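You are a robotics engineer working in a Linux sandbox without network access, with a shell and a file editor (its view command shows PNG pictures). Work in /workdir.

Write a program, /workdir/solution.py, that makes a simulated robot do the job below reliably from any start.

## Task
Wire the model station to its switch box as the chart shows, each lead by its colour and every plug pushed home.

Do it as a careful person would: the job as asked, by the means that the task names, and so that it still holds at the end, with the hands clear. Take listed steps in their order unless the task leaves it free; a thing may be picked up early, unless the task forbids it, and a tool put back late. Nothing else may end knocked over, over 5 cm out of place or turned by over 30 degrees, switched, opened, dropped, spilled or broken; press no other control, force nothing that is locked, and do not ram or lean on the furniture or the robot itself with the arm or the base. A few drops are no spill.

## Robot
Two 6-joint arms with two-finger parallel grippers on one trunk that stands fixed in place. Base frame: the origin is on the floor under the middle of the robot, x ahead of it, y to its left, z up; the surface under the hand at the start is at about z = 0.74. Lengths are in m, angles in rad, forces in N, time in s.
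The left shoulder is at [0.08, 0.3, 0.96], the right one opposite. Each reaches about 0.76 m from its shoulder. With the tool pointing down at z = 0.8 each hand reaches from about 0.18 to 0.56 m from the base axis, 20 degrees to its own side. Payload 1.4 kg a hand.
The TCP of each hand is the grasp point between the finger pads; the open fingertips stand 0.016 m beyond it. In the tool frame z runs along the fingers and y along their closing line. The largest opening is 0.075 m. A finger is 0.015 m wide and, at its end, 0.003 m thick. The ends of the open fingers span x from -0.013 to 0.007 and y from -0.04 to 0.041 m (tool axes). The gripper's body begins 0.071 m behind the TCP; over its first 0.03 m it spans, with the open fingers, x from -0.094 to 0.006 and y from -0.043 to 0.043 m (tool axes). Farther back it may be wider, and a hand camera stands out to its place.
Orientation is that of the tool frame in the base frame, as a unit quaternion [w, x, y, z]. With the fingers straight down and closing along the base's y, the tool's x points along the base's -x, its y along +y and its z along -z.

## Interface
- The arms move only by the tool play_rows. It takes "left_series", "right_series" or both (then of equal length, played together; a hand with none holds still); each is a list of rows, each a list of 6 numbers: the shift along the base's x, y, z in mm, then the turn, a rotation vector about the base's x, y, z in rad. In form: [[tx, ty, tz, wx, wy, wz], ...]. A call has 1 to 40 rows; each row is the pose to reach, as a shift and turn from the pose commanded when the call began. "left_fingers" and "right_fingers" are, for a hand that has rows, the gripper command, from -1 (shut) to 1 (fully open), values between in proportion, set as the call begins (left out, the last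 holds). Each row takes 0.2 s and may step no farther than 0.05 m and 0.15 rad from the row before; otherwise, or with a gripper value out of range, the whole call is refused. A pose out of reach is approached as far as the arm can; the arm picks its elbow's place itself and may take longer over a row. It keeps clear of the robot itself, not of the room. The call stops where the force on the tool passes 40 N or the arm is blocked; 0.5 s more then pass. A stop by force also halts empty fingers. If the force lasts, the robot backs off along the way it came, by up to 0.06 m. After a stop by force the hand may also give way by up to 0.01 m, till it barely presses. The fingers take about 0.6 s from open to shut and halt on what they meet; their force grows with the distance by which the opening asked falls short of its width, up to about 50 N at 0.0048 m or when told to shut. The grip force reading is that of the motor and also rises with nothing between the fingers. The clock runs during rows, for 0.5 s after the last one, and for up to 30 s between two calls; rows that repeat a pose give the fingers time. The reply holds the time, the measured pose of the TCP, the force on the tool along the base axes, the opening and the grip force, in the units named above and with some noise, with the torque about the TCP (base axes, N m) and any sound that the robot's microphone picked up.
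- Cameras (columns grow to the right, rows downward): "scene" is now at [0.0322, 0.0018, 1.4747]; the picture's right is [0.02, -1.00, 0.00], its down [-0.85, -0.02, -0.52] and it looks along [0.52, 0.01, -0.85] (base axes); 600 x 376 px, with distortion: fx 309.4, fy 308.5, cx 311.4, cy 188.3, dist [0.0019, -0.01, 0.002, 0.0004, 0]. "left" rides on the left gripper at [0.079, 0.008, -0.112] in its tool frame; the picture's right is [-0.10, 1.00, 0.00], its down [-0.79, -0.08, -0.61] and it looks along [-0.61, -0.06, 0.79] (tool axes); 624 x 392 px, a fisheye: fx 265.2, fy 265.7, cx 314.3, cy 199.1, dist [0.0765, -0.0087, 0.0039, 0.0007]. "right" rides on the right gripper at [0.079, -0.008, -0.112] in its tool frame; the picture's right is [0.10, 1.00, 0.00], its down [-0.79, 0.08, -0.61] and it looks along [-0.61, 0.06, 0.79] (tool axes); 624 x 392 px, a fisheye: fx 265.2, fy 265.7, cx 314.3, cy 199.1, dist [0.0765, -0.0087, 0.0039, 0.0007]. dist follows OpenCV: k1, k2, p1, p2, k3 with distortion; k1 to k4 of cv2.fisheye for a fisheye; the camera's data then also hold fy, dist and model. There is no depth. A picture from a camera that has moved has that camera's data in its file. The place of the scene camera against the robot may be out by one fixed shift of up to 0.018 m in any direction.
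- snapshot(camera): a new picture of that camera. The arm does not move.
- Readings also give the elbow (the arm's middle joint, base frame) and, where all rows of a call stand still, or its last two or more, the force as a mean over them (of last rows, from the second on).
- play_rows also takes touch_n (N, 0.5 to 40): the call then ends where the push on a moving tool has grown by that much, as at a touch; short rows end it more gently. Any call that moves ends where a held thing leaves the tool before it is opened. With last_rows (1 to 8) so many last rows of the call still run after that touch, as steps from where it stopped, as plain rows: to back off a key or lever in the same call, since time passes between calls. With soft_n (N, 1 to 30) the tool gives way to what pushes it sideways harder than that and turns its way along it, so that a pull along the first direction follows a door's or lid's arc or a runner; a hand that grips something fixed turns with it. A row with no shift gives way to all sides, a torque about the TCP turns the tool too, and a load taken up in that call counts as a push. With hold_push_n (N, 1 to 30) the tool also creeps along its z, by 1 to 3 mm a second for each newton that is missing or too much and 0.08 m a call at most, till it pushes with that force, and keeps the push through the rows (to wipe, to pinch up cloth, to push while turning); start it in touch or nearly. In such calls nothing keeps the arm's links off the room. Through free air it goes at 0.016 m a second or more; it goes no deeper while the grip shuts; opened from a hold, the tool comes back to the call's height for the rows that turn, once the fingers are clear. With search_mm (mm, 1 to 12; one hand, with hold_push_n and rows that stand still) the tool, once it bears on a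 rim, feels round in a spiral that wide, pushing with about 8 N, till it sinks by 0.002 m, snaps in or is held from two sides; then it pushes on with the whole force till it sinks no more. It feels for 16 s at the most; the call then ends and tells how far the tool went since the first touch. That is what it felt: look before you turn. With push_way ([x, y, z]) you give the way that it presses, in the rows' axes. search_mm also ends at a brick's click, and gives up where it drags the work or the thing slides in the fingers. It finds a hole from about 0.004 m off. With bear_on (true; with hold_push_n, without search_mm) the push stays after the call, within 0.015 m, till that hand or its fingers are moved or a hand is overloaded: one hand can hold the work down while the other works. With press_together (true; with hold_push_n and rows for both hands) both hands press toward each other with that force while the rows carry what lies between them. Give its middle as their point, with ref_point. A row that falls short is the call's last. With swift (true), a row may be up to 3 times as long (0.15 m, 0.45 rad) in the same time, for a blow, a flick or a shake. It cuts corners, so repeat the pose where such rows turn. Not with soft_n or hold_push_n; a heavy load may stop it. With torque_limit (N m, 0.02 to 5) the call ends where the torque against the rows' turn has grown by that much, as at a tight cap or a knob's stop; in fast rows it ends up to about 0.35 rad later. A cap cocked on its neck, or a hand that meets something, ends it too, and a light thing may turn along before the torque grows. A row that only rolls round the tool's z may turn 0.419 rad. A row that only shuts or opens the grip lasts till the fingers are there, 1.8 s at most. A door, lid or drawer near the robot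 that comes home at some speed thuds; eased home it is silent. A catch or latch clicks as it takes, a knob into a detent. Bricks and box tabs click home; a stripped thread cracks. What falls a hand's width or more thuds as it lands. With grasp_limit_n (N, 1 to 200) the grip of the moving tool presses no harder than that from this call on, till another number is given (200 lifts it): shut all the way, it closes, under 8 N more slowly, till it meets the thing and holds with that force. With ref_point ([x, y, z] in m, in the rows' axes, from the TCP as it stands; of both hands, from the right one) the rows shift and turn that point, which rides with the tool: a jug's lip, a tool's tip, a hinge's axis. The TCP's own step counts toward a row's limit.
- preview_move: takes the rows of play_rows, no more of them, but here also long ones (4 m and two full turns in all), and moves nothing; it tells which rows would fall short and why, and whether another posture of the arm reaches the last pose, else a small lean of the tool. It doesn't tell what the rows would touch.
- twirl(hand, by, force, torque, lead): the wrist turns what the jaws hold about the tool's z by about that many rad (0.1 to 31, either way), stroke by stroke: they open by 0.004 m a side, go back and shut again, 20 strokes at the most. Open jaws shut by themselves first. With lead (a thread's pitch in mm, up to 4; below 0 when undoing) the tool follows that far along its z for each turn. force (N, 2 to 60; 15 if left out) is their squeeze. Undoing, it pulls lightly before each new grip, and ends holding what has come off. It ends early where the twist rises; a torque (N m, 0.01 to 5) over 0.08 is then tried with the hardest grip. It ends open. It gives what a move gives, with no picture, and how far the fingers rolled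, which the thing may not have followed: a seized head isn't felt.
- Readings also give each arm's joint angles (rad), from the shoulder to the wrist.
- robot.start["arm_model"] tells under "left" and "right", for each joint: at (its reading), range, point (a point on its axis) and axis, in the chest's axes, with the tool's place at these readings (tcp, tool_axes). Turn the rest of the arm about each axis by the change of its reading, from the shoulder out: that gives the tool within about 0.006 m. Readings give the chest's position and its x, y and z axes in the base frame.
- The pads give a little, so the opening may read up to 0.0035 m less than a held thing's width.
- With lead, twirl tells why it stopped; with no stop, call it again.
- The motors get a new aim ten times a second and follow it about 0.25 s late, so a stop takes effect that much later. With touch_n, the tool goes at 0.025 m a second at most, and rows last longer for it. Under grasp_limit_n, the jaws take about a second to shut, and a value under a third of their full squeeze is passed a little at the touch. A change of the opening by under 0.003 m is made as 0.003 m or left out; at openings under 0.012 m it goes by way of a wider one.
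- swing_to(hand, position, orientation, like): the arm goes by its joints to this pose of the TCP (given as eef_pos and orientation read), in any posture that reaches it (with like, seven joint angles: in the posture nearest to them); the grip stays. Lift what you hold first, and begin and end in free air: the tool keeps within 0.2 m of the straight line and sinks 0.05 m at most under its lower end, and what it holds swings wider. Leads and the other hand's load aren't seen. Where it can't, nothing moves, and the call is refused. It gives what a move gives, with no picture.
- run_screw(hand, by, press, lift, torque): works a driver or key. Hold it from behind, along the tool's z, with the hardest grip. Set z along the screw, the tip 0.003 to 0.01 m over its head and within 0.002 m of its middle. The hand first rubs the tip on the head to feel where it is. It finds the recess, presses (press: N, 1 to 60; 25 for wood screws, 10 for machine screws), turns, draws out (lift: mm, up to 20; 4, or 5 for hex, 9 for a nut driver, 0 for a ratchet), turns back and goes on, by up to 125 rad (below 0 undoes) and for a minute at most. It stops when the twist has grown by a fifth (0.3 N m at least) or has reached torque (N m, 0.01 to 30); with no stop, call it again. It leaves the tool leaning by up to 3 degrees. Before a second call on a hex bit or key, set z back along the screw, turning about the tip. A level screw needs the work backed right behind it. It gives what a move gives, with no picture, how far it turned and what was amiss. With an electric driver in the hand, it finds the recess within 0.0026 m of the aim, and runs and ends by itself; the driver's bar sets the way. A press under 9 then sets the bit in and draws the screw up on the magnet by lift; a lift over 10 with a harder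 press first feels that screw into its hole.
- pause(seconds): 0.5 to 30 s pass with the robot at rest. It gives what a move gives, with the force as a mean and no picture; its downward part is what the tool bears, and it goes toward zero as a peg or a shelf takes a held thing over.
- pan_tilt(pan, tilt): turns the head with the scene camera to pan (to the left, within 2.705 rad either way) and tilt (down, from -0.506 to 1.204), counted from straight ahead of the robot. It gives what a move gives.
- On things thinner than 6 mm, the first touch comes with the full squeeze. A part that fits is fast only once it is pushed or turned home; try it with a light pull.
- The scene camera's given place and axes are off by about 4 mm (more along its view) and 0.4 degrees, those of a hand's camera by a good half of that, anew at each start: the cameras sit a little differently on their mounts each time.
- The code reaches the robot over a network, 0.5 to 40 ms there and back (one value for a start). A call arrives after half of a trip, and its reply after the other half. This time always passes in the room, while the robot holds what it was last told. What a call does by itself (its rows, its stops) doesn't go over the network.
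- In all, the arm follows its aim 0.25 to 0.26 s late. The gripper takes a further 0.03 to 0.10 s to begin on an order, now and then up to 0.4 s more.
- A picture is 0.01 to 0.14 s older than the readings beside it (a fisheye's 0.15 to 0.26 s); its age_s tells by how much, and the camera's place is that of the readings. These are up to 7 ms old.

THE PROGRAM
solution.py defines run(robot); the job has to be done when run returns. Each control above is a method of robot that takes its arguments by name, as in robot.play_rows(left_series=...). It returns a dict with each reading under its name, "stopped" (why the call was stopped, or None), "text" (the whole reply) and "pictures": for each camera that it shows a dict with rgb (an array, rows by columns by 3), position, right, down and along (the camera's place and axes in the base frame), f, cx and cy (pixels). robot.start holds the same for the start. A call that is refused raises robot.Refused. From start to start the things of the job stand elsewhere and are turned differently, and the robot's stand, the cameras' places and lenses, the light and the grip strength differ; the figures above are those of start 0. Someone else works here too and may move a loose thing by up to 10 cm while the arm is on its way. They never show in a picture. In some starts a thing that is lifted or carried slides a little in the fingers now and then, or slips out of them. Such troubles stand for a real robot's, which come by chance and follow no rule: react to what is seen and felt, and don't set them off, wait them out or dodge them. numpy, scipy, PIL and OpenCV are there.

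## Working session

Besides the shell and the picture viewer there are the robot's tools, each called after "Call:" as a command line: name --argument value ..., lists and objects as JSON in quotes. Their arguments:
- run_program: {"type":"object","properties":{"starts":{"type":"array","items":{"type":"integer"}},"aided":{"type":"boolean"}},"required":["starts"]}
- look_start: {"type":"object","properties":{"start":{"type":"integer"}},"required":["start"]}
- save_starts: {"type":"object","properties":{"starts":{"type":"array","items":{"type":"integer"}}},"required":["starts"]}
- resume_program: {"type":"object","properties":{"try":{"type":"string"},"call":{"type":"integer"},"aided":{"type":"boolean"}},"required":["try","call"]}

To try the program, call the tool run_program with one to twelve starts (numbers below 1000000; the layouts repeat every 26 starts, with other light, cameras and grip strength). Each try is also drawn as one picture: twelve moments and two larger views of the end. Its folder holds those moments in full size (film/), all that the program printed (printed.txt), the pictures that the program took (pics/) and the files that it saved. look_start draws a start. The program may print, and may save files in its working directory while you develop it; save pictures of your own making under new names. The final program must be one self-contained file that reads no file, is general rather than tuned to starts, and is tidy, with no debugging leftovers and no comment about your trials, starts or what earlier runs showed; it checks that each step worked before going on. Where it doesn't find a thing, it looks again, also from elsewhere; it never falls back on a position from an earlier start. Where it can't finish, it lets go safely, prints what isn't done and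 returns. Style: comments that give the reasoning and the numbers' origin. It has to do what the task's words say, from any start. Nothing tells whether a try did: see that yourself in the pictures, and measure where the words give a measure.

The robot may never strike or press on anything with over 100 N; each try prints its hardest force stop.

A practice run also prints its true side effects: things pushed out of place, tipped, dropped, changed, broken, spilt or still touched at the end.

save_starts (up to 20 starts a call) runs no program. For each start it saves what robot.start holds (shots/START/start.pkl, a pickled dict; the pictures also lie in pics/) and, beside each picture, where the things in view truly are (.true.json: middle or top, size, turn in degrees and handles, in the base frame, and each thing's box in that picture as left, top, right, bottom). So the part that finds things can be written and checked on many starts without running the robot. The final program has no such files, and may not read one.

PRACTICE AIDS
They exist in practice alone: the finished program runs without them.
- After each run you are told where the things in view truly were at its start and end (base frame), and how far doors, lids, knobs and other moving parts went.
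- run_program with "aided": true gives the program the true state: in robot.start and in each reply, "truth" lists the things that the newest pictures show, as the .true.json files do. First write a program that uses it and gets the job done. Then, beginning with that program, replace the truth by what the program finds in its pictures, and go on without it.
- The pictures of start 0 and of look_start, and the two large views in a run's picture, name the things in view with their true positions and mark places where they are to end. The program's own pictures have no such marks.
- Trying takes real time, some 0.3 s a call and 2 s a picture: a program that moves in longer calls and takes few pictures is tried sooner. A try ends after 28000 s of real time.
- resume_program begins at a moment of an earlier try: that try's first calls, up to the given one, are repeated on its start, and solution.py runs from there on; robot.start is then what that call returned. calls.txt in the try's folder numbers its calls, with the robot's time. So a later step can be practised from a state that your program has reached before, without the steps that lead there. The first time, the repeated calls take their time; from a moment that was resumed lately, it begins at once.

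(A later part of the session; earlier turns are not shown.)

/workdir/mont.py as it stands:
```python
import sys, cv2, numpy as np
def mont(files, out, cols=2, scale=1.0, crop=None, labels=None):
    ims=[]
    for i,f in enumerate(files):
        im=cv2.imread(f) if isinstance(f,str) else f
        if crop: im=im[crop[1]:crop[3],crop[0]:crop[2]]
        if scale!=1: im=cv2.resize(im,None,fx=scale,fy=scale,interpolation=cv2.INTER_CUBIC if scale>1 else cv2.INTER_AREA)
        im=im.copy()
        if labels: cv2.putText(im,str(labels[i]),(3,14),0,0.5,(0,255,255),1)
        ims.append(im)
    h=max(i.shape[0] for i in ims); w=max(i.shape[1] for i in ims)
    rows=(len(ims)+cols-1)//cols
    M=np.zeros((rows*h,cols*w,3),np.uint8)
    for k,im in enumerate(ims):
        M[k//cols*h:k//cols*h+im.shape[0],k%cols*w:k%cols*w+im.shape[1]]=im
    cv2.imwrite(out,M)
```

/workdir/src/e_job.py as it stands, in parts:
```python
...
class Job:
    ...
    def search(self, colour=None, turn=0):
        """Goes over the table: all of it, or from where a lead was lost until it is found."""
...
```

Call:
run_program --starts '[176,177,178,164,172,181,159,162,169,175,179,166]'

```text
start 176: the program ran to its end; ended at 1814 s after 1362 calls; force stops 0; side effects: none; picture: runs/024_start176/film.png
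truly, at the start (base frame, m): red lead middle [0.371, 0.228, 0.743]; red plug middle [0.335, 0.156, 0.746], turned 137.0 degrees; red plug middle [0.368, 0.134, 0.746], turned 22.0 degrees; yellow lead middle [0.41, 0.372, 0.743]; yellow plug middle [0.393, 0.277, 0.746], turned 6.0 degrees; yellow plug middle [0.432, 0.286, 0.746], turned 179.0 degrees; green lead middle [0.464, 0.374, 0.745]; green plug middle [0.476, 0.285, 0.746], turned -163.0 degrees; green plug middle [0.514, 0.295, 0.746], turned -161.0 degrees; blue lead middle [0.682, 0.359, 0.743]; blue plug middle [0.643, 0.275, 0.746], turned -9.0 degrees; blue plug middle [0.681, 0.266, 0.746], turned 15.0 degrees; orange lead middle [0.291, -0.411, 0.743]; orange plug middle [0.292, -0.319, 0.746], turned -5.0 degrees; orange plug middle [0.331, -0.328, 0.746], turned -4.0 degrees; black lead middle [0.36, -0.306, 0.743]
truly, at the end (base frame, m): red lead middle [0.391, 0.06, 0.769]; red plug middle [0.409, 0.076, 0.758], turned 93.0 degrees; red plug middle [0.514, 0.074, 0.798], turned -95.0 degrees; yellow lead middle [0.421, 0.059, 0.793]; yellow plug middle [0.409, 0.034, 0.758], turned 92.0 degrees; yellow plug middle [0.514, 0.136, 0.798], turned 91.0 degrees; green lead middle [0.416, -0.031, 0.775]; green plug middle [0.409, -0.008, 0.758], turned -90.0 degrees; green plug middle [0.514, -0.112, 0.798], turned 90.0 degrees; blue lead middle [0.393, 0.004, 0.784]; blue plug middle [0.407, -0.051, 0.758], turned -87.0 degrees; blue plug middle [0.514, 0.012, 0.798], turned -90.0 degrees; orange lead middle [0.395, -0.187, 0.766]; orange plug middle [0.409, -0.092, 0.758], turned -88.0 degrees; orange plug middle [0.514, -0.236, 0.798], turned 86.0 degrees; black lead middle [0.413, -0.068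, 0.763]
green plug in switch box socket 3: the pin does not find the hole
blue plug in switch box socket 4: the fingers do not hold the plug by its body (0.0 m)
blue plug in switch box socket 4: the fingers do not hold the plug by its body (0.0 m)
blue plug in switch box socket 4: the plug has slid in the fingers
All plugs are home.

start 177: the program ran to its end; ended at 1356 s after 999 calls; force stops 0; side effects: none; picture: runs/024_start177/film.png
truly, at the start (base frame, m): red lead middle [0.43, 0.482, 0.743]; red plug middle [0.369, 0.412, 0.746], turned 148.0 degrees; red plug middle [0.404, 0.393, 0.746], turned 152.0 degrees; yellow lead middle [0.489, 0.489, 0.743]; yellow plug middle [0.461, 0.402, 0.746], turned -15.0 degrees; yellow plug middle [0.5, 0.396, 0.746], turned 17.0 degrees; green lead middle [0.456, 0.396, 0.743]; green plug middle [0.42, 0.311, 0.746], turned 11.0 degrees; green plug middle [0.459, 0.304, 0.746], turned 158.0 degrees; blue lead middle [0.624, 0.515, 0.743]; blue plug middle [0.65, 0.426, 0.746], turned 33.0 degrees; blue plug middle [0.685, 0.446, 0.746], turned 57.0 degrees; orange lead middle [0.419, -0.193, 0.743]; orange plug middle [0.399, -0.104, 0.746], turned 10.0 degrees; orange plug middle [0.439, -0.103, 0.746], turned 5.0 degrees; black lead middle [0.49, -0.259, 0.743]
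truly, at the end (base frame, m): red lead middle [0.46, 0.265, 0.763]; red plug middle [0.564, 0.224, 0.798], turned 90.0 degrees; red plug middle [0.459, 0.226, 0.758], turned -90.0 degrees; yellow lead middle [0.442, 0.261, 0.768]; yellow plug middle [0.564, 0.286, 0.798], turned 89.0 degrees; yellow plug middle [0.459, 0.184, 0.758], turned 93.0 degrees; green lead middle [0.449, 0.074, 0.777]; green plug middle [0.459, 0.142, 0.758], turned 92.0 degrees; green plug middle [0.564, 0.038, 0.798], turned 96.0 degrees; blue lead middle [0.442, 0.16, 0.763]; blue plug middle [0.459, 0.1, 0.758], turned 88.0 degrees; blue plug middle [0.564, 0.162, 0.798], turned 89.0 degrees; orange lead middle [0.445, -0.035, 0.766]; orange plug middle [0.459, 0.058, 0.758], turned 87.0 degrees; orange plug middle [0.564, -0.086, 0.798], turned -20.0 degrees; black lead middle [0.463, 0.027, 0.771]
red plug in switch box socket 1: the fingers do not hold the plug by its tail (0.0004 m)
red plug in switch box socket 1: the fingers do not hold the plug by its tail (0.0006 m)
All plugs are home.

start 178: the program ran to its end; ended at 1144 s after 862 calls; force stops 3, the hardest at 40 N; side effects: none; picture: runs/024_start178/film.png
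truly, at the start (base frame, m): red lead middle [0.367, 0.447, 0.743]; red plug middle [0.32, 0.368, 0.746], turned 157.0 degrees; red plug middle [0.358, 0.355, 0.746], turned 123.0 degrees; yellow lead middle [0.399, 0.366, 0.743]; yellow plug middle [0.394, 0.272, 0.746], turned 20.0 degrees; yellow plug middle [0.432, 0.284, 0.746], turned -177.0 degrees; green lead middle [0.534, 0.41, 0.743]; green plug middle [0.479, 0.336, 0.746], turned 149.0 degrees; green plug middle [0.516, 0.32, 0.746], turned 150.0 degrees; blue lead middle [0.656, 0.38, 0.743]; blue plug middle [0.662, 0.288, 0.746], turned 20.0 degrees; blue plug middle [0.7, 0.299, 0.746], turned 44.0 degrees; orange lead middle [0.293, -0.337, 0.743]; orange plug middle [0.333, -0.255, 0.746], turned -31.0 degrees; orange plug middle [0.365, -0.28, 0.746], turned -31.0 degrees; black lead middle [0.43, -0.329, 0.743]
truly, at the end (base frame, m): red lead middle [0.403, 0.162, 0.765]; red plug middle [0.409, 0.126, 0.758], turned -92.0 degrees; red plug middle [0.514, 0.124, 0.798], turned 97.0 degrees; yellow lead middle [0.395, 0.165, 0.761]; yellow plug middle [0.409, 0.084, 0.758], turned 95.0 degrees; yellow plug middle [0.514, 0.186, 0.798], turned 163.0 degrees; green lead middle [0.423, 0.022, 0.779]; green plug middle [0.409, 0.042, 0.758], turned -94.0 degrees; green plug middle [0.514, -0.062, 0.798], turned 100.0 degrees; blue lead middle [0.391, 0.059, 0.764]; blue plug middle [0.409, 0.0, 0.758], turned 90.0 degrees; blue plug middle [0.514, 0.062, 0.798], turned -101.0 degrees; orange lead middle [0.395, -0.135, 0.766]; orange plug middle [0.409, -0.042, 0.758], turned -74.0 degrees; orange plug middle [0.514, -0.186, 0.798], turned 92.0 degrees; black lead middle [0.411, -0.073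, 0.77]
purple plug in station socket POINTS: the arm was stopped
All plugs are home.

start 164: the program ran to its end; ended at 1613 s after 1146 calls; force stops 1, the hardest at 40 N; side effects: none; picture: runs/024_start164/film.png
truly, at the start (base frame, m): red lead middle [0.2, 0.232, 0.743]; red plug middle [0.195, 0.14, 0.746], turned -177.0 degrees; red plug middle [0.235, 0.146, 0.746], turned 15.0 degrees; yellow lead middle [0.243, 0.305, 0.743]; yellow plug middle [0.242, 0.213, 0.746], turned 16.0 degrees; yellow plug middle [0.281, 0.221, 0.746], turned 174.0 degrees; green lead middle [0.366, 0.272, 0.743]; green plug middle [0.321, 0.191, 0.746], turned 157.0 degrees; green plug middle [0.36, 0.18, 0.746], turned 157.0 degrees; blue lead middle [0.515, 0.352, 0.743]; blue plug middle [0.496, 0.262, 0.746], turned 5.0 degrees; blue plug middle [0.536, 0.262, 0.746], turned 29.0 degrees; orange lead middle [0.195, -0.408, 0.743]; orange plug middle [0.177, -0.318, 0.746], turned 6.0 degrees; orange plug middle [0.217, -0.319, 0.746], turned 6.0 degrees; black lead middle [0.312, -0.469, 0.743]
truly, at the end (base frame, m): red lead middle [0.305, 0.104, 0.771]; red plug middle [0.414, 0.074, 0.798], turned 89.0 degrees; red plug middle [0.309, 0.076, 0.758], turned 87.0 degrees; yellow lead middle [0.291, 0.11, 0.775]; yellow plug middle [0.414, 0.136, 0.798], turned 89.0 degrees; yellow plug middle [0.309, 0.034, 0.758], turned 92.0 degrees; green lead middle [0.297, -0.078, 0.776]; green plug middle [0.309, -0.008, 0.758], turned -93.0 degrees; green plug middle [0.414, -0.112, 0.798], turned 106.0 degrees; blue lead middle [0.291, 0.008, 0.764]; blue plug middle [0.309, -0.05, 0.758], turned 89.0 degrees; blue plug middle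 [0.414, 0.012, 0.798], turned -87.0 degrees; orange lead middle [0.293, -0.181, 0.775]; orange plug middle [0.414, -0.236, 0.798], turned 90.0 degrees; orange plug middle [0.309, -0.092, 0.758], turned -89.0 degrees; black lead middle [0.313, -0.124, 0.771]
red plug in switch box socket 1: the arm was stopped
blue plug in switch box socket 4: the socket is out of this grip's reach
blue plug in station socket LAMPS: the plug is not where it was
All plugs are home.

start 172: the program ran to its end; ended at 1746 s after 1263 calls; force stops 0; side effects: none; picture: runs/024_start172/film.png
truly, at the start (base frame, m): red lead middle [0.195, 0.453, 0.743]; red plug middle [0.192, 0.361, 0.746], turned -175.0 degrees; red plug middle [0.232, 0.368, 0.746], turned 17.0 degrees; yellow lead middle [0.28, 0.39, 0.743]; yellow plug middle [0.297, 0.3, 0.746], turned 27.0 degrees; yellow plug middle [0.333, 0.315, 0.746], turned -176.0 degrees; green lead middle [0.4, 0.435, 0.743]; green plug middle [0.375, 0.347, 0.746], turned 170.0 degrees; green plug middle [0.415, 0.344, 0.746], turned 170.0 degrees; blue lead middle [0.528, 0.468, 0.743]; blue plug middle [0.545, 0.378, 0.746], turned 27.0 degrees; blue plug middle [0.581, 0.393, 0.746], turned 51.0 degrees; orange lead middle [0.226, -0.243, 0.743]; orange plug middle [0.203, -0.154, 0.746], turned 10.0 degrees; orange plug middle [0.243, -0.153, 0.746], turned 10.0 degrees; black lead middle [0.313, -0.382, 0.743]
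truly, at the end (base frame, m): red lead middle [0.309, 0.215, 0.77]; red plug middle [0.414, 0.174, 0.798], turned -90.0 degrees; red plug middle [0.309, 0.176, 0.758], turned -94.0 degrees; yellow lead middle [0.299, 0.206, 0.781]; yellow plug middle [0.309, 0.134, 0.758], turned 86.0 degrees; yellow plug middle [0.414, 0.236, 0.798], turned 90.0 degrees; green lead middle [0.324, 0.071, 0.776]; green plug middle [0.309, 0.092, 0.758], turned 91.0 degrees; green plug middle [0.414, -0.012, 0.798], turned 91.0 degrees; blue lead middle [0.29, 0.11, 0.768]; blue plug middle [0.309, 0.05, 0.758], turned -91.0 degrees; blue plug middle [0.414, 0.112, 0.798], turned 85.0 degrees; orange lead middle [0.294, -0.077, 0.768]; orange plug middle [0.414, -0.136, 0.798], turned 92.0 degrees; orange plug middle [0.309, 0.008, 0.758], turned -87.0 degrees; black lead middle [0.314, -0.027, 0.77]
red plug in station socket CROSSING: the plug lies out of this grip's reach
red plug in station socket CROSSING: the plug lies out of this grip's reach
blue plug in switch box socket 4: the pin does not find the hole
blue plug in switch box socket 4: a finger has landed on something
blue plug in switch box socket 4: a finger has landed on something
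All plugs are home.

start 181: the program ran to its end; ended at 1510 s after 1076 calls; force stops 1, the hardest at 40 N; side effects: none; picture: runs/024_start181/film.png
truly, at the start (base frame, m): red lead middle [0.296, 0.239, 0.743]; red plug middle [0.288, 0.15, 0.746], turned 177.0 degrees; red plug middle [0.328, 0.15, 0.746], turned 79.0 degrees; yellow lead middle [0.336, 0.312, 0.743]; yellow plug middle [0.289, 0.232, 0.746], turned -17.0 degrees; yellow plug middle [0.327, 0.22, 0.746], turned 9.0 degrees; green lead middle [0.431, 0.307, 0.743]; green plug middle [0.436, 0.215, 0.746], turned -171.0 degrees; green plug middle [0.474, 0.226, 0.746], turned -171.0 degrees; blue lead middle [0.65, 0.269, 0.743]; blue plug middle [0.625, 0.181, 0.746], turned 1.0 degrees; blue plug middle [0.665, 0.178, 0.746], turned 25.0 degrees; orange lead middle [0.323, -0.306, 0.744]; orange plug middle [0.292, -0.233, 0.746], turned 32.0 degrees; orange plug middle [0.327, -0.212, 0.746], turned 35.0 degrees; black lead middle [0.32, -0.425, 0.743]
truly, at the end (base frame, m): red lead middle [0.347, 0.103, 0.781]; red plug middle [0.359, 0.076, 0.758], turned 96.0 degrees; red plug middle [0.464, 0.074, 0.798], turned 92.0 degrees; yellow lead middle [0.337, 0.102, 0.777]; yellow plug middle [0.359, 0.034, 0.758], turned 93.0 degrees; yellow plug middle [0.464, 0.136, 0.798], turned 95.0 degrees; green lead middle [0.377, -0.026, 0.778]; green plug middle [0.359, -0.008, 0.758], turned 91.0 degrees; green plug middle [0.464, -0.112, 0.798], turned 86.0 degrees; blue lead middle [0.344, 0.014, 0.767]; blue plug middle [0.359, -0.05, 0.758], turned -91.0 degrees; blue plug middle [0.464, 0.012, 0.798], turned -87.0 degrees; orange lead middle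 [0.345, -0.182, 0.777]; orange plug middle [0.464, -0.236, 0.798], turned 90.0 degrees; orange plug middle [0.359, -0.092, 0.758], turned -88.0 degrees; black lead middle [0.359, -0.121, 0.769]
purple plug in switch box socket 7: the arm was stopped
blue plug in switch box socket 4: the fingers do not hold the plug by its tail (0.0 m)
blue plug in switch box socket 4: the plug lies out of this grip's reach
blue plug in switch box socket 4: the fingers do not hold the plug by its tail (0.0 m)
blue plug in switch box socket 4: the fingers do not hold the plug by its tail (0.0 m)
blue plug in switch box socket 4: out of reach
blue plug in switch box socket 4: the plug lies out of this grip's reach
blue plug in switch box socket 4: the plug lies out of this grip's reach
blue plug in switch box socket 4: out of reach
blue plug in switch box socket 4: the plug lies out of this grip's reach
blue plug in switch box socket 4: the plug lies out of this grip's reach
blue plug in switch box socket 4: the fingers do not hold the plug by its tail (0.0 m)
All plugs are home.

start 159: the program ran to its end; ended at 3625 s after 2217 calls; force stops 1, the hardest at 52 N; side effects: none; picture: runs/024_start159/film.png
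truly, at the start (base frame, m): red lead middle [0.272, 0.216, 0.743]; red plug middle [0.29, 0.125, 0.746], turned -162.0 degrees; red plug middle [0.326, 0.141, 0.746], turned 30.0 degrees; yellow lead middle [0.309, 0.374, 0.743]; yellow plug middle [0.331, 0.284, 0.746], turned 30.0 degrees; yellow plug middle [0.367, 0.301, 0.746], turned -173.0 degrees; green lead middle [0.423, 0.266, 0.743]; green plug middle [0.414, 0.175, 0.746], turned 180.0 degrees; green plug middle [0.453, 0.179, 0.746], turned -180.0 degrees; blue lead middle [0.567, 0.356, 0.743]; blue plug middle [0.574, 0.264, 0.746], turned 20.0 degrees; blue plug middle [0.612, 0.275, 0.746], turned 45.0 degrees; orange lead middle [0.295, -0.363, 0.743]; orange plug middle [0.271, -0.275, 0.746], turned 4.0 degrees; orange plug middle [0.311, -0.272, 0.746], turned 2.0 degrees; black lead middle [0.333, -0.365, 0.743]
truly, at the end (base frame, m): red lead middle [0.344, 0.106, 0.774]; red plug middle [0.359, 0.076, 0.758], turned 107.0 degrees; red plug middle [0.464, 0.074, 0.798], turned 116.0 degrees; yellow lead middle [0.337, 0.104, 0.772]; yellow plug middle [0.359, 0.034, 0.758], turned 95.0 degrees; yellow plug middle [0.464, 0.136, 0.798], turned 97.0 degrees; green lead middle [0.38, -0.026, 0.774]; green plug middle [0.359, -0.008, 0.758], turned -103.0 degrees; green plug middle [0.464, -0.112, 0.798], turned 95.0 degrees; blue lead middle [0.341, 0.01, 0.764]; blue plug middle [0.359, -0.05, 0.758], turned 94.0 degrees; blue plug middle [0.464, 0.012, 0.798], turned -155.0 degrees; orange lead middle [0.355, -0.174, 0.784]; orange plug middle [0.359, -0.092, 0.758], turned 89.0 degrees; orange plug middle [0.464, -0.236, 0.798], turned -90.0 degrees; black lead middle [0.362,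 -0.107, 0.779]
black plug in station socket STATION: no free plug in sight
black plug in station socket STATION: no free plug in sight
black plug in station socket STATION: no free plug in sight
black plug in station socket STATION: no free plug in sight
black plug in station socket STATION: no free plug in sight
black plug in station socket STATION: no free plug in sight
black plug in station socket STATION: no free plug in sight
red plug in switch box socket 1: the fingers do not hold the plug by its tail (0.0 m)
black plug in station socket STATION: no free plug in sight
black plug in station socket STATION: no free plug in sight
black plug in station socket STATION: no free plug in sight
black plug in station socket STATION: no free plug in sight
black plug in station socket STATION: no free plug in sight
black plug in station socket STATION: no free plug in sight
black plug in station socket STATION: no free plug in sight
black plug in station socket STATION: no free plug in sight
black plug in station socket STATION: no free plug in sight
black plug in station socket STATION: no free plug in sight
black plug in station socket STATION: no free plug in sight
black plug in station socket STATION: no free plug in sight
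black plug in station socket STATION: the fingers do not hold the plug by its body (0.0122 m)
black plug in station socket STATION: the fingers do not hold the plug by its body (0.0043 m)
black plug in station socket STATION: the cord is caught
black plug in station socket STATION: the arm was stopped
black plug in station socket STATION: the cord is caught
black plug in station socket STATION: a finger has landed on something
black plug in station socket STATION: a finger has landed on something
black plug in station socket STATION: a finger has landed on something
black plug in station socket STATION: the plug is not where it was
black plug in station socket STATION: a finger has landed on something
black plug in station socket STATION: a finger has landed on something
black plug in station socket STATION: the cord is caught
black plug in station socket STATION: the cord is caught
black plug in station socket STATION: a finger has landed on something
black plug in station socket STATION: a finger has landed on something
All plugs are home.

start 162: the program ran to its end; ended at 1147 s after 861 calls; force stops 0; side effects: none; picture: runs/024_start162/film.png
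truly, at the start (base frame, m): red lead middle [0.227, 0.361, 0.743]; red plug middle [0.24, 0.269, 0.746], turned -166.0 degrees; red plug middle [0.278, 0.284, 0.746], turned 26.0 degrees; yellow lead middle [0.284, 0.27, 0.745]; yellow plug middle [0.241, 0.19, 0.746], turned -15.0 degrees; yellow plug middle [0.279, 0.178, 0.746], turned -6.0 degrees; green lead middle [0.382, 0.319, 0.743]; green plug middle [0.34, 0.238, 0.746], turned 158.0 degrees; green plug middle [0.378, 0.228, 0.746], turned 159.0 degrees; blue lead middle [0.5, 0.334, 0.743]; blue plug middle [0.486, 0.243, 0.746], turned 8.0 degrees; blue plug middle [0.526, 0.246, 0.746], turned 32.0 degrees; orange lead middle [0.295, -0.299, 0.743]; orange plug middle [0.228, -0.272, 0.746], turned 30.0 degrees; orange plug middle [0.255, -0.193, 0.746], turned -159.0 degrees; black lead middle [0.351, -0.427, 0.743]
truly, at the end (base frame, m): red lead middle [0.348, 0.107, 0.764]; red plug middle [0.359, 0.076, 0.758], turned 94.0 degrees; red plug middle [0.464, 0.074, 0.798], turned -97.0 degrees; yellow lead middle [0.344, 0.115, 0.773]; yellow plug middle [0.464, 0.136, 0.798], turned 88.0 degrees; yellow plug middle [0.359, 0.034, 0.758], turned -93.0 degrees; green lead middle [0.349, -0.078, 0.777]; green plug middle [0.359, -0.008, 0.758], turned 119.0 degrees; green plug middle [0.464, -0.112, 0.798], turned -95.0 degrees; blue lead middle [0.343, 0.013, 0.77]; blue plug middle [0.464, 0.012, 0.798], turned 90.0 degrees; blue plug middle [0.359, -0.05, 0.758], turned 86.0 degrees; orange lead middle [0.345, -0.181, 0.777]; orange plug middle [0.464, -0.236, 0.798], turned 93.0 degrees; orange plug middle [0.359, -0.092, 0.758], turned 86.0 degrees; black lead middle [0.365, -0.125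, 0.772]
All plugs are home.

start 169: the program ran to its end; ended at 1143 s after 849 calls; force stops 1, the hardest at 40 N; side effects: none; picture: runs/024_start169/film.png
truly, at the start (base frame, m): red lead middle [0.356, 0.362, 0.749]; red plug middle [0.299, 0.292, 0.746], turned 146.0 degrees; red plug middle [0.333, 0.272, 0.746], turned 147.0 degrees; yellow lead middle [0.317, 0.452, 0.743]; yellow plug middle [0.354, 0.367, 0.746], turned 39.0 degrees; yellow plug middle [0.386, 0.391, 0.746], turned 137.0 degrees; green lead middle [0.439, 0.461, 0.743]; green plug middle [0.463, 0.372, 0.746], turned -159.0 degrees; green plug middle [0.498, 0.391, 0.746], turned -159.0 degrees; blue lead middle [0.696, 0.478, 0.743]; blue plug middle [0.675, 0.388, 0.746], turned 3.0 degrees; blue plug middle [0.715, 0.387, 0.746], turned 27.0 degrees; orange lead middle [0.27, -0.224, 0.743]; orange plug middle [0.292, -0.135, 0.746], turned -25.0 degrees; orange plug middle [0.328, -0.153, 0.746], turned -22.0 degrees; black lead middle [0.414, -0.303, 0.743]
truly, at the end (base frame, m): red lead middle [0.393, 0.253, 0.769]; red plug middle [0.409, 0.226, 0.758], turned 91.0 degrees; red plug middle [0.514, 0.224, 0.798], turned 98.0 degrees; yellow lead middle [0.387, 0.256, 0.771]; yellow plug middle [0.409, 0.184, 0.758], turned 92.0 degrees; yellow plug middle [0.514, 0.286, 0.798], turned 113.0 degrees; green lead middle [0.426, 0.123, 0.777]; green plug middle [0.409, 0.142, 0.758], turned 93.0 degrees; green plug middle [0.514, 0.038, 0.798], turned 86.0 degrees; blue lead middle [0.391, 0.158, 0.765]; blue plug middle [0.409, 0.1, 0.758], turned 90.0 degrees; blue plug middle [0.514, 0.162, 0.798], turned 86.0 degrees; orange lead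 middle [0.395, -0.035, 0.766]; orange plug middle [0.409, 0.058, 0.758], turned -88.0 degrees; orange plug middle [0.514, -0.086, 0.798], turned 87.0 degrees; black lead middle [0.413, 0.026, 0.77]
All plugs are home.

start 175: the program ran to its end; ended at 1549 s after 1126 calls; force stops 1, the hardest at 40 N; side effects: none; picture: runs/024_start175/film.png
truly, at the start (base frame, m): red lead middle [0.243, 0.25, 0.743]; red plug middle [0.195, 0.171, 0.746], turned 155.0 degrees; red plug middle [0.233, 0.158, 0.746], turned -13.0 degrees; yellow lead middle [0.36, 0.377, 0.743]; yellow plug middle [0.306, 0.302, 0.746], turned -10.0 degrees; yellow plug middle [0.343, 0.286, 0.746], turned 166.0 degrees; green lead middle [0.335, 0.287, 0.743]; green plug middle [0.286, 0.21, 0.746], turned 148.0 degrees; green plug middle [0.323, 0.196, 0.746], turned 103.0 degrees; blue lead middle [0.448, 0.36, 0.743]; blue plug middle [0.441, 0.268, 0.746], turned 12.0 degrees; blue plug middle [0.48, 0.273, 0.746], turned 36.0 degrees; orange lead middle [0.26, -0.505, 0.743]; orange plug middle [0.236, -0.416, 0.746], turned 10.0 degrees; orange plug middle [0.276, -0.414, 0.746], turned 10.0 degrees; black lead middle [0.362, -0.427, 0.743]
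truly, at the end (base frame, m): red lead middle [0.302, 0.111, 0.763]; red plug middle [0.309, 0.076, 0.758], turned -96.0 degrees; red plug middle [0.414, 0.074, 0.798], turned 96.0 degrees; yellow lead middle [0.29, 0.108, 0.763]; yellow plug middle [0.309, 0.034, 0.758], turned 91.0 degrees; yellow plug middle [0.414, 0.136, 0.798], turned -92.0 degrees; green lead middle [0.309, -0.069, 0.765]; green plug middle [0.309, -0.008, 0.758], turned -88.0 degrees; green plug middle [0.414, -0.112, 0.798], turned 90.0 degrees; blue lead middle [0.295, 0.014, 0.769]; blue plug middle [0.414, 0.012, 0.798], turned 91.0 degrees; blue plug middle [0.309, -0.05, 0.758], turned -93.0 degrees; orange lead middle [0.294, -0.18, 0.777]; orange plug middle [0.414, -0.236, 0.798], turned 90.0 degrees; orange plug middle [0.309, -0.092, 0.758], turned -88.0 degrees; black lead middle [0.315, -0.126, 0.772]
green plug in switch box socket 3: the pin does not find the hole
All plugs are home.

start 179: the program ran to its end; ended at 1291 s after 968 calls; force stops 1, the hardest at 40 N; side effects: none; picture: runs/024_start179/film.png
truly, at the start (base frame, m): red lead middle [0.337, 0.284, 0.743]; red plug middle [0.303, 0.198, 0.746], turned 165.0 degrees; red plug middle [0.343, 0.192, 0.746], turned -3.0 degrees; yellow lead middle [0.462, 0.314, 0.743]; yellow plug middle [0.433, 0.226, 0.746], turned -2.0 degrees; yellow plug middle [0.473, 0.222, 0.746], turned 158.0 degrees; green lead middle [0.51, 0.386, 0.743]; green plug middle [0.492, 0.296, 0.746], turned 174.0 degrees; green plug middle [0.532, 0.297, 0.746], turned 174.0 degrees; blue lead middle [0.66, 0.429, 0.743]; blue plug middle [0.63, 0.342, 0.746], turned -3.0 degrees; blue plug middle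 [0.669, 0.337, 0.746], turned 22.0 degrees; orange lead middle [0.372, -0.322, 0.743]; orange plug middle [0.343, -0.235, 0.746], turned 14.0 degrees; orange plug middle [0.383, -0.23, 0.746], turned 14.0 degrees; black lead middle [0.523, -0.46, 0.743]
truly, at the end (base frame, m): red lead middle [0.395, 0.155, 0.771]; red plug middle [0.409, 0.126, 0.758], turned 165.0 degrees; red plug middle [0.514, 0.124, 0.798], turned -116.0 degrees; yellow lead middle [0.388, 0.155, 0.77]; yellow plug middle [0.409, 0.084, 0.758], turned -104.0 degrees; yellow plug middle [0.514, 0.186, 0.798], turned -97.0 degrees; green lead middle [0.427, 0.024, 0.777]; green plug middle [0.409, 0.042, 0.758], turned 103.0 degrees; green plug middle [0.514, -0.062, 0.798], turned 102.0 degrees; blue lead middle [0.39, 0.058, 0.764]; blue plug middle [0.409, 0.0, 0.758], turned 90.0 degrees; blue plug middle [0.514, 0.062, 0.798], turned 50.0 degrees; orange lead middle [0.395, -0.135, 0.766]; orange plug middle [0.409, -0.042, 0.758], turned -86.0 degrees; orange plug middle [0.514, -0.186, 0.798], turned -90.0 degrees; black lead middle [0.413, -0.075, 0.77]
purple plug in switch box socket 7: the fingers do not hold the plug by its tail (0.0 m)
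All plugs are home.

start 166: the program ran to its end; ended at 1157 s after 867 calls; force stops 0; side effects: none; picture: runs/024_start166/film.png
truly, at the start (base frame, m): red lead middle [0.3, 0.518, 0.743]; red plug middle [0.283, 0.427, 0.746], turned 176.0 degrees; red plug middle [0.323, 0.428, 0.746], turned 8.0 degrees; yellow lead middle [0.457, 0.514, 0.743]; yellow plug middle [0.402, 0.44, 0.746], turned -20.0 degrees; yellow plug middle [0.438, 0.424, 0.746], turned 137.0 degrees; green lead middle [0.533, 0.493, 0.743]; green plug middle [0.488, 0.413, 0.746], turned 156.0 degrees; green plug middle [0.526, 0.402, 0.746], turned 157.0 degrees; orange lead middle [0.419, -0.385, 0.743]; orange plug middle [0.397, -0.296, 0.746], turned 3.0 degrees; orange plug middle [0.438, -0.295, 0.746], turned -145.0 degrees; black lead middle [0.437, -0.306, 0.747]; black plug middle [0.415, -0.22, 0.746], turned 165.0 degrees; black plug middle [0.454, -0.229, 0.746], turned 166.0 degrees; purple lead middle [0.487, -0.247, 0.743]
truly, at the end (base frame, m): red lead middle [0.401, 0.259, 0.776]; red plug middle [0.409, 0.226, 0.758], turned -91.0 degrees; red plug middle [0.514, 0.224, 0.798], turned 92.0 degrees; yellow lead middle [0.388, 0.257, 0.772]; yellow plug middle [0.409, 0.184, 0.758], turned 93.0 degrees; yellow plug middle [0.514, 0.286, 0.798], turned 91.0 degrees; green lead middle [0.424, 0.122, 0.776]; green plug middle [0.409, 0.142, 0.758], turned 92.0 degrees; green plug middle [0.514, 0.038, 0.798], turned 106.0 degrees; blue lead middle [0.391, 0.158, 0.764]; blue plug middle [0.409, 0.1, 0.758], turned 90.0 degrees; blue plug middle [0.514, 0.162, 0.798], turned 92.0 degrees; orange lead middle [0.395, -0.035,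 0.765]; orange plug middle [0.409, 0.058, 0.758], turned -88.0 degrees; orange plug middle [0.514, -0.086, 0.798], turned 96.0 degrees; black lead middle [0.429, 0.019, 0.776]
All plugs are home.
```

```bash
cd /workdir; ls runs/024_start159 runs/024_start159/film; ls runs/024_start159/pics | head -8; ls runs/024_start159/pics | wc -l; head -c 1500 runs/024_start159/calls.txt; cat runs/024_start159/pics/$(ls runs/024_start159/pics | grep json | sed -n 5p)
```

```text
runs/024_start159:
calls.txt
film
film.png
pics
printed.txt
solution.py

runs/024_start159/film:
00_0s.png
01_70s.png
02_162s.png
03_401s.png
04_676s.png
05_934s.png
06_1282s.png
07_1750s.png
08_2268s.png
09_2792s.png
10_3262s.png
11_3625s.png
000_left.json
000_left.png
000_right.json
000_right.png
000_scene.json
000_scene.png
005_scene.json
005_scene.png
1112
1 1.6 s play_rows
2 4.0 s play_rows
3 5.0 s pan_tilt
4 5.0 s snapshot
5 11.6 s play_rows
6 11.6 s snapshot
7 14.4 s play_rows
8 14.5 s snapshot
9 16.8 s play_rows
10 16.8 s snapshot
11 20.1 s play_rows
12 20.1 s snapshot
13 22.1 s play_rows
14 22.1 s snapshot
15 25.4 s play_rows
16 25.5 s snapshot
17 27.6 s play_rows
18 27.6 s snapshot
19 29.9 s play_rows
20 29.9 s snapshot
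21 35.0 s play_rows
22 38.6 s play_rows
23 38.6 s snapshot
24 41.2 s play_rows
25 41.2 s snapshot
26 43.3 s play_rows
27 43.3 s snapshot
28 45.4 s play_rows
29 45.4 s snapshot
30 48.5 s play_rows
31 48.6 s snapshot
32 50.6 s play_rows
33 50.6 s snapshot
34 53.3 s play_rows
35 53.3 s snapshot
36 57.0 s play_rows
37 57.1 s snapshot
38 60.9 s play_rows
39 61.0 s snapshot
40 64.7 s play_rows
41 64.7 s snapshot
42 70.0 s play_rows
43 70.0 s snapshot
44 73.8 s play_rows
45 73.8 s snapshot
46 79.2 s play_rows
47 84.5 s play_rows
48 84.6 s snapshot
49 90.1 s play_rows
50 90.1 s snapshot
51 93.8 s play_rows
52 93.8 s snapshot
53 97.9 s play_rows
54 97.9 s snapshot
55 102.2 s play_rows
56 102.2 s snapshot
57 107.0 s play_rows
58 111.2 s play_rows
59 111.2 s snapshot
60 113.2 s play_rows
61 113.2 s snapshot
62 114.4 s play_rows
63 115.3 s play_rows
64 116.2 s play_rows
65 117.2 s play_rows
66 118.1 s play_rows
67 119.0 s play_rows
68 120.2 s play_rows
69 122.1 s play_rows
70 123.7 s play_rows
71 126.1 s play_rows
72 126.8 s play_rows
73 127.6 s play_rows
74 128.7 s play_rows
75 128.7 s snapshot
76 129.8 s play_rows
7{"position": [0.2183, -0.0133, 0.9469], "right": [0.0825, 0.9958, 0.041], "down": [0.3163, -0.0652, 0.9464], "along": [0.945, -0.0652, -0.3204], "f": 265.2, "cx": 314.3, "cy": 199.1, "fy": 265.7, "dist": [0.0765, -0.0087, 0.0039, 0.0007], "model": "fisheye", "age_s": 0.223}
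```

View /workdir/runs/024_start159/film.png

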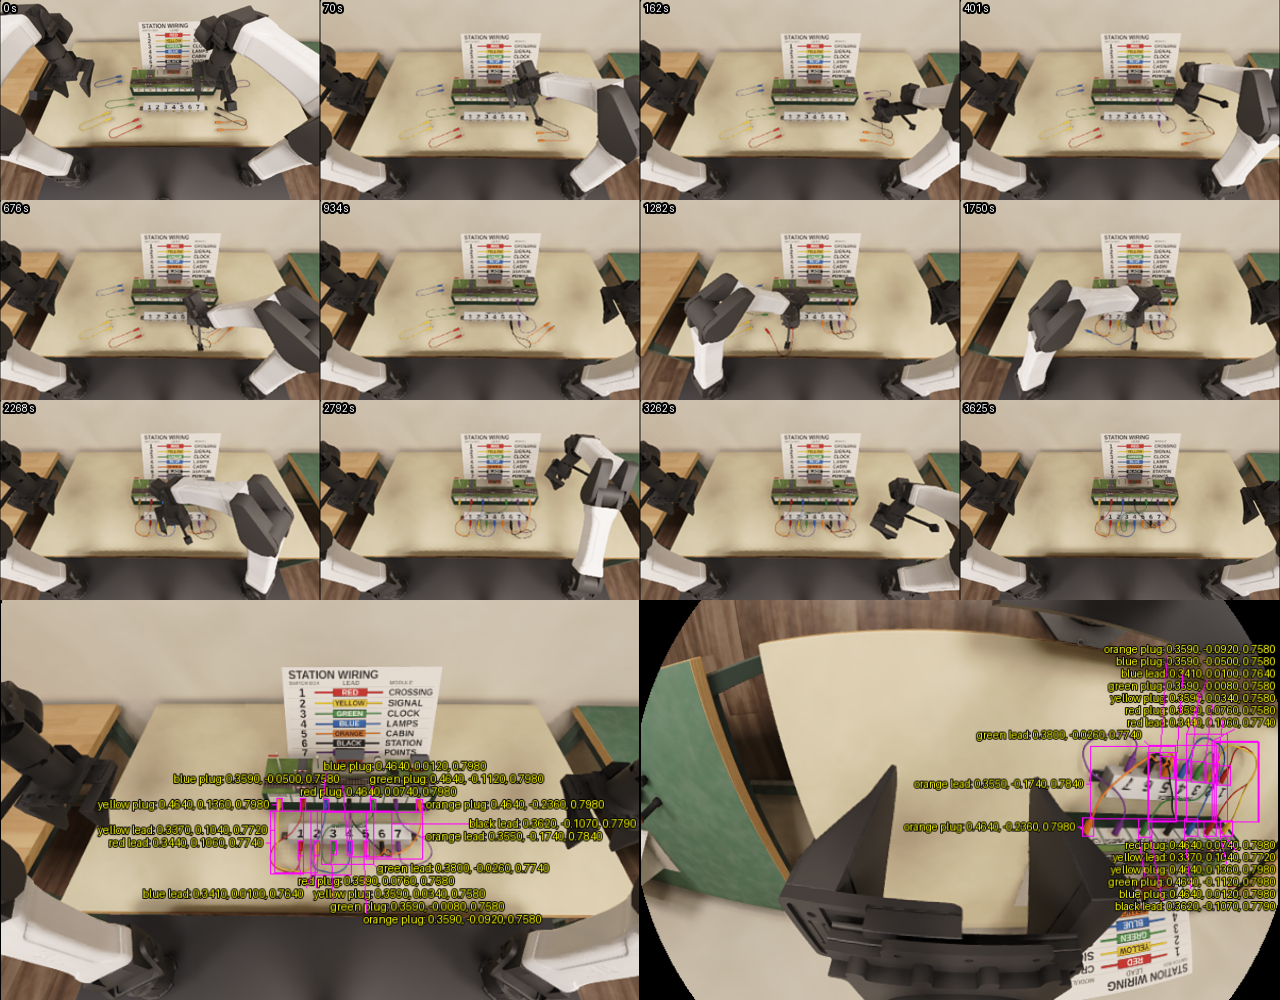

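```bash
cd /workdir; cat > fv.py <<'E'
# fv.py RUN t|last:N ...  : hand pictures of a final-build run at robot times
import sys,glob,re,cv2,numpy as np
from mont import mont
def snaps(run):
    t=[float(l.split()[1]) for l in open(f'runs/{run}/calls.txt') if 'snapshot' in l]
    f=sorted((x for x in glob.glob(f'runs/{run}/pics/*.png') if '/000_' not in x),key=lambda x:int(re.search(r'/(\d+)_[a-z]+\.png',x)[1]))
    return np.array(t),f
def im(f):
    a=cv2.imread(f); a=(255*(a/255)**.8).astype(np.uint8)
    return cv2.resize(a[::-1,::-1] if 'scene' not in f else a,(624,392))
if __name__=='__main__':
    t,f=snaps(sys.argv[1]); print(len(t),len(f))
    ks=[]
    for a in sys.argv[2:]:
        if a.startswith('last:'): ks+=list(range(len(f)-int(a[5:]),len(f)))
        elif '-' in a: lo,hi=map(float,a.split('-')); ks+=list(np.where((t>=lo)&(t<=hi))[0])
        else: ks.append(int(np.abs(t-float(a)).argmin()))
    n=len(ks); cols,s=(2,1) if n<5 else (3,.8) if n<13 else (5,.5)
    mont([im(f[k]) for k in ks],'v/a.png',cols,s,labels=[int(t[k]) for k in ks])
E
python fv.py 024_start159 360-520
```

```text
553 553
```

View /workdir/v/a.png

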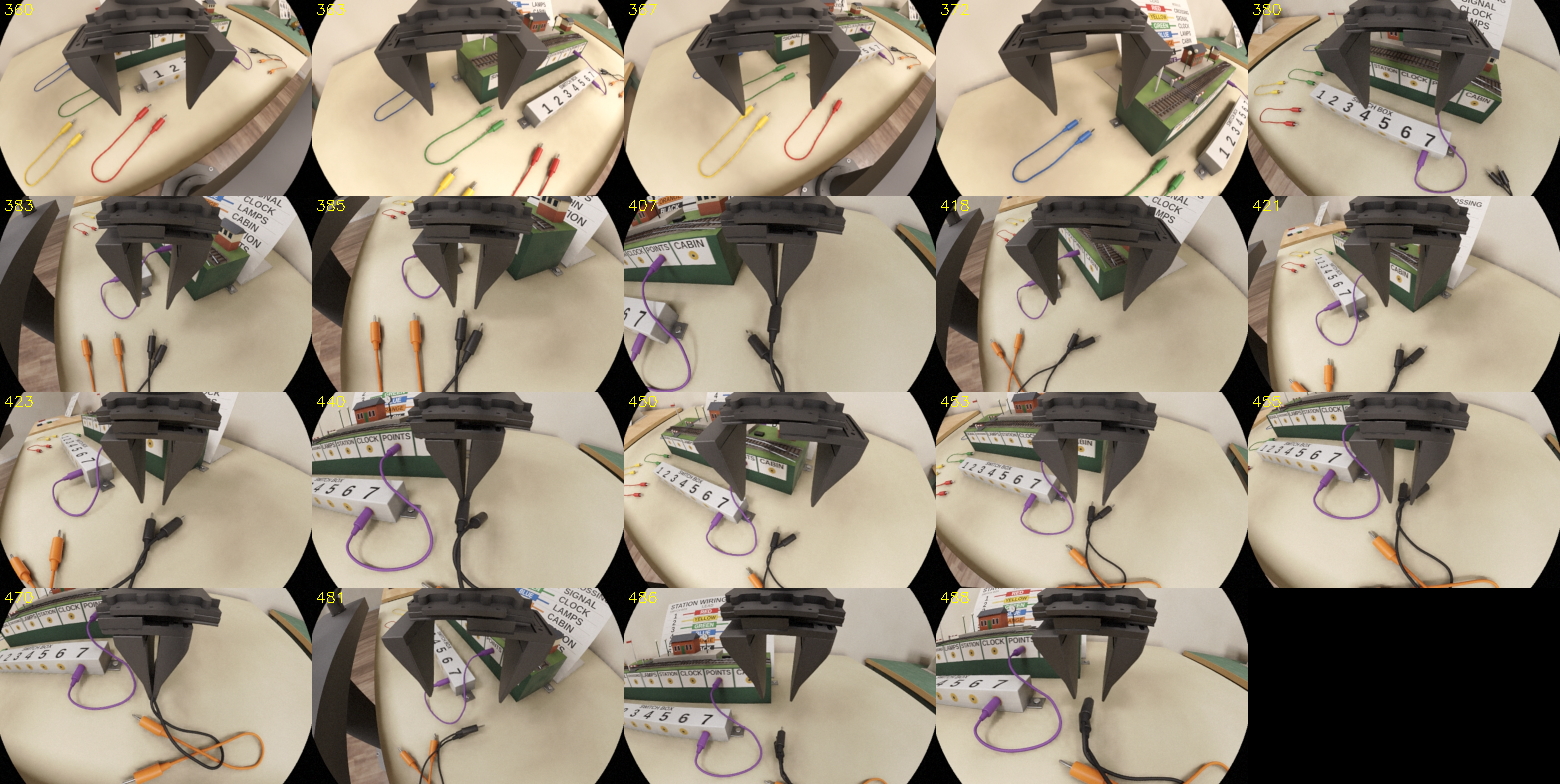

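```bash
cd /workdir; python fv.py 024_start159 490-610
```

```text
553 553
```

View /workdir/v/a.png

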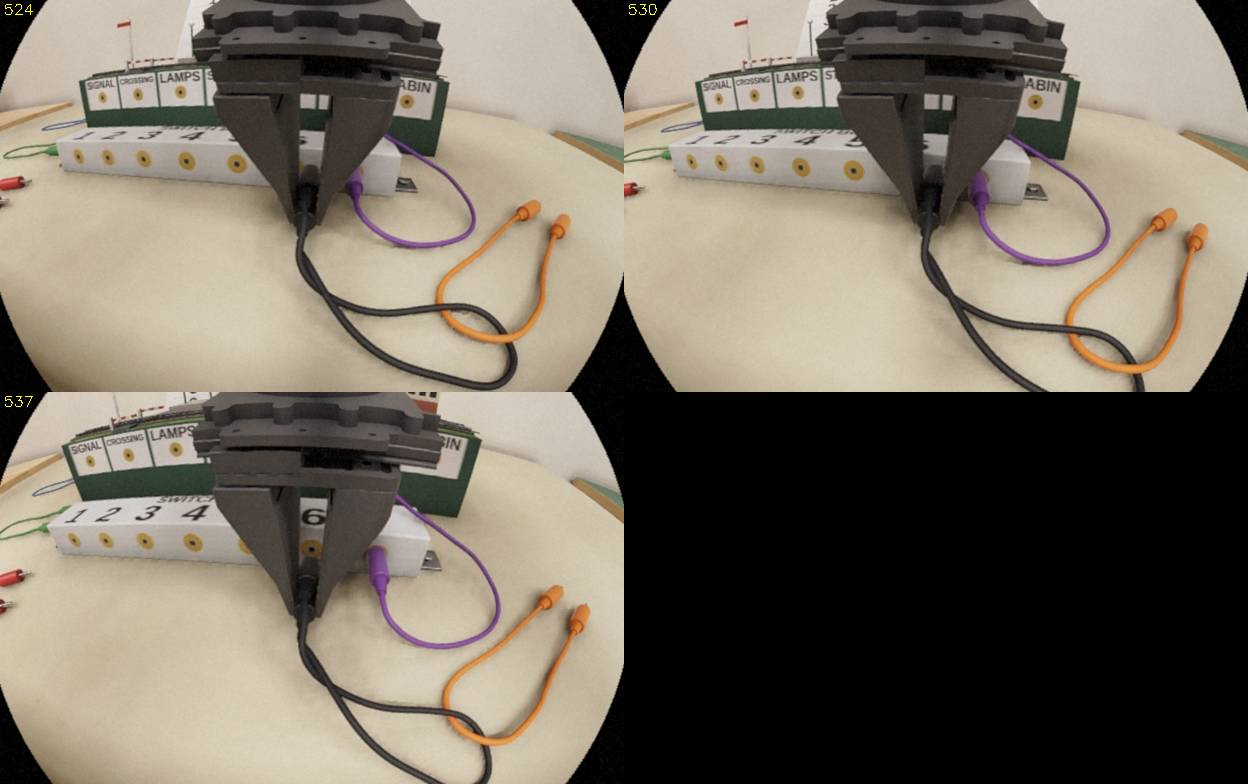

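```bash
cd /workdir; python fv.py 024_start159 615 640 700 3000 3100 3200 last:6
```

```text
553 553
```

View /workdir/v/a.png

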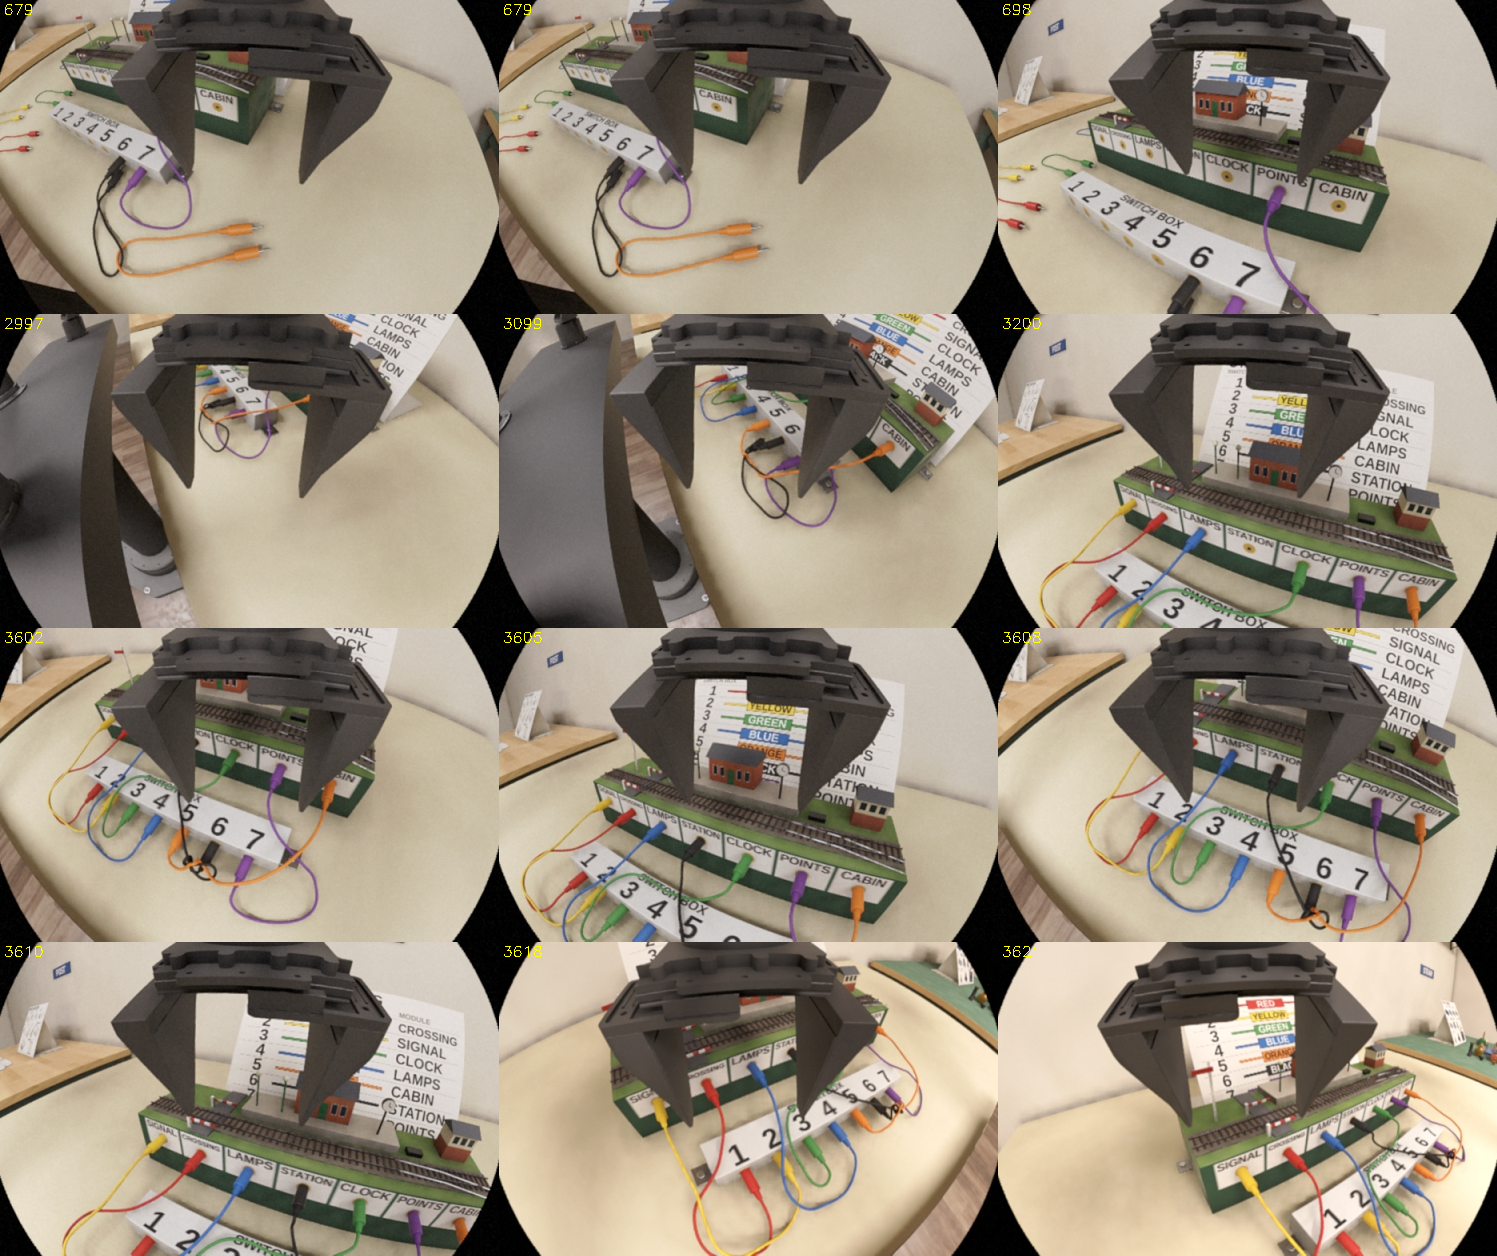

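```bash
cd /workdir; python fv.py 024_start176 1590-1760; awk '$2>1640 && $2<1740' runs/024_start176/calls.txt | awk '{printf "%s:%.1f%s ", $1, $2-p, ($4=="snapshot"?"*("$2")":""); p=$2}'
```

```text
143 143
1247:1642.3 1248:1.7 1249:2.9 1250:2.0 1251:0.9 1252:0.9 1253:1.0 1254:1.9 1255:3.1 1256:1.5 1257:4.6 1258:1.5 1259:4.6 1260:1.5 1261:4.5 1262:1.6 1263:4.5 1264:3.4 1265:1.9 1266:1.4 1267:3.3 1268:0.0*(1691.0) 1269:4.8 1270:0.0*(1695.8) 1271:2.0 1272:0.0*(1697.8) 1273:1.1 1274:0.9 1275:1.0 1276:0.9 1277:0.9 1278:0.9 1279:1.4 1280:1.9 1281:1.5 1282:0.9 1283:0.7 1284:0.7 1285:0.9 1286:1.0 1287:0.9 1288:0.9 1289:1.0 1290:1.0 1291:1.0 1292:1.0 1293:1.0 1294:0.9 1295:1.0 1296:1.1 1297:0.9 1298:1.0 1299:1.1 1300:0.0*(1725.3) 1301:1.1 1302:0.9 1303:0.9 1304:1.0 1305:1.9 1306:0.0*(1731.1) 1307:2.1 1308:1.2 1309:0.9 1310:0.9 1311:1.2 1312:0.0*(1737.4) 1313:1.1 1314:0.9 
```

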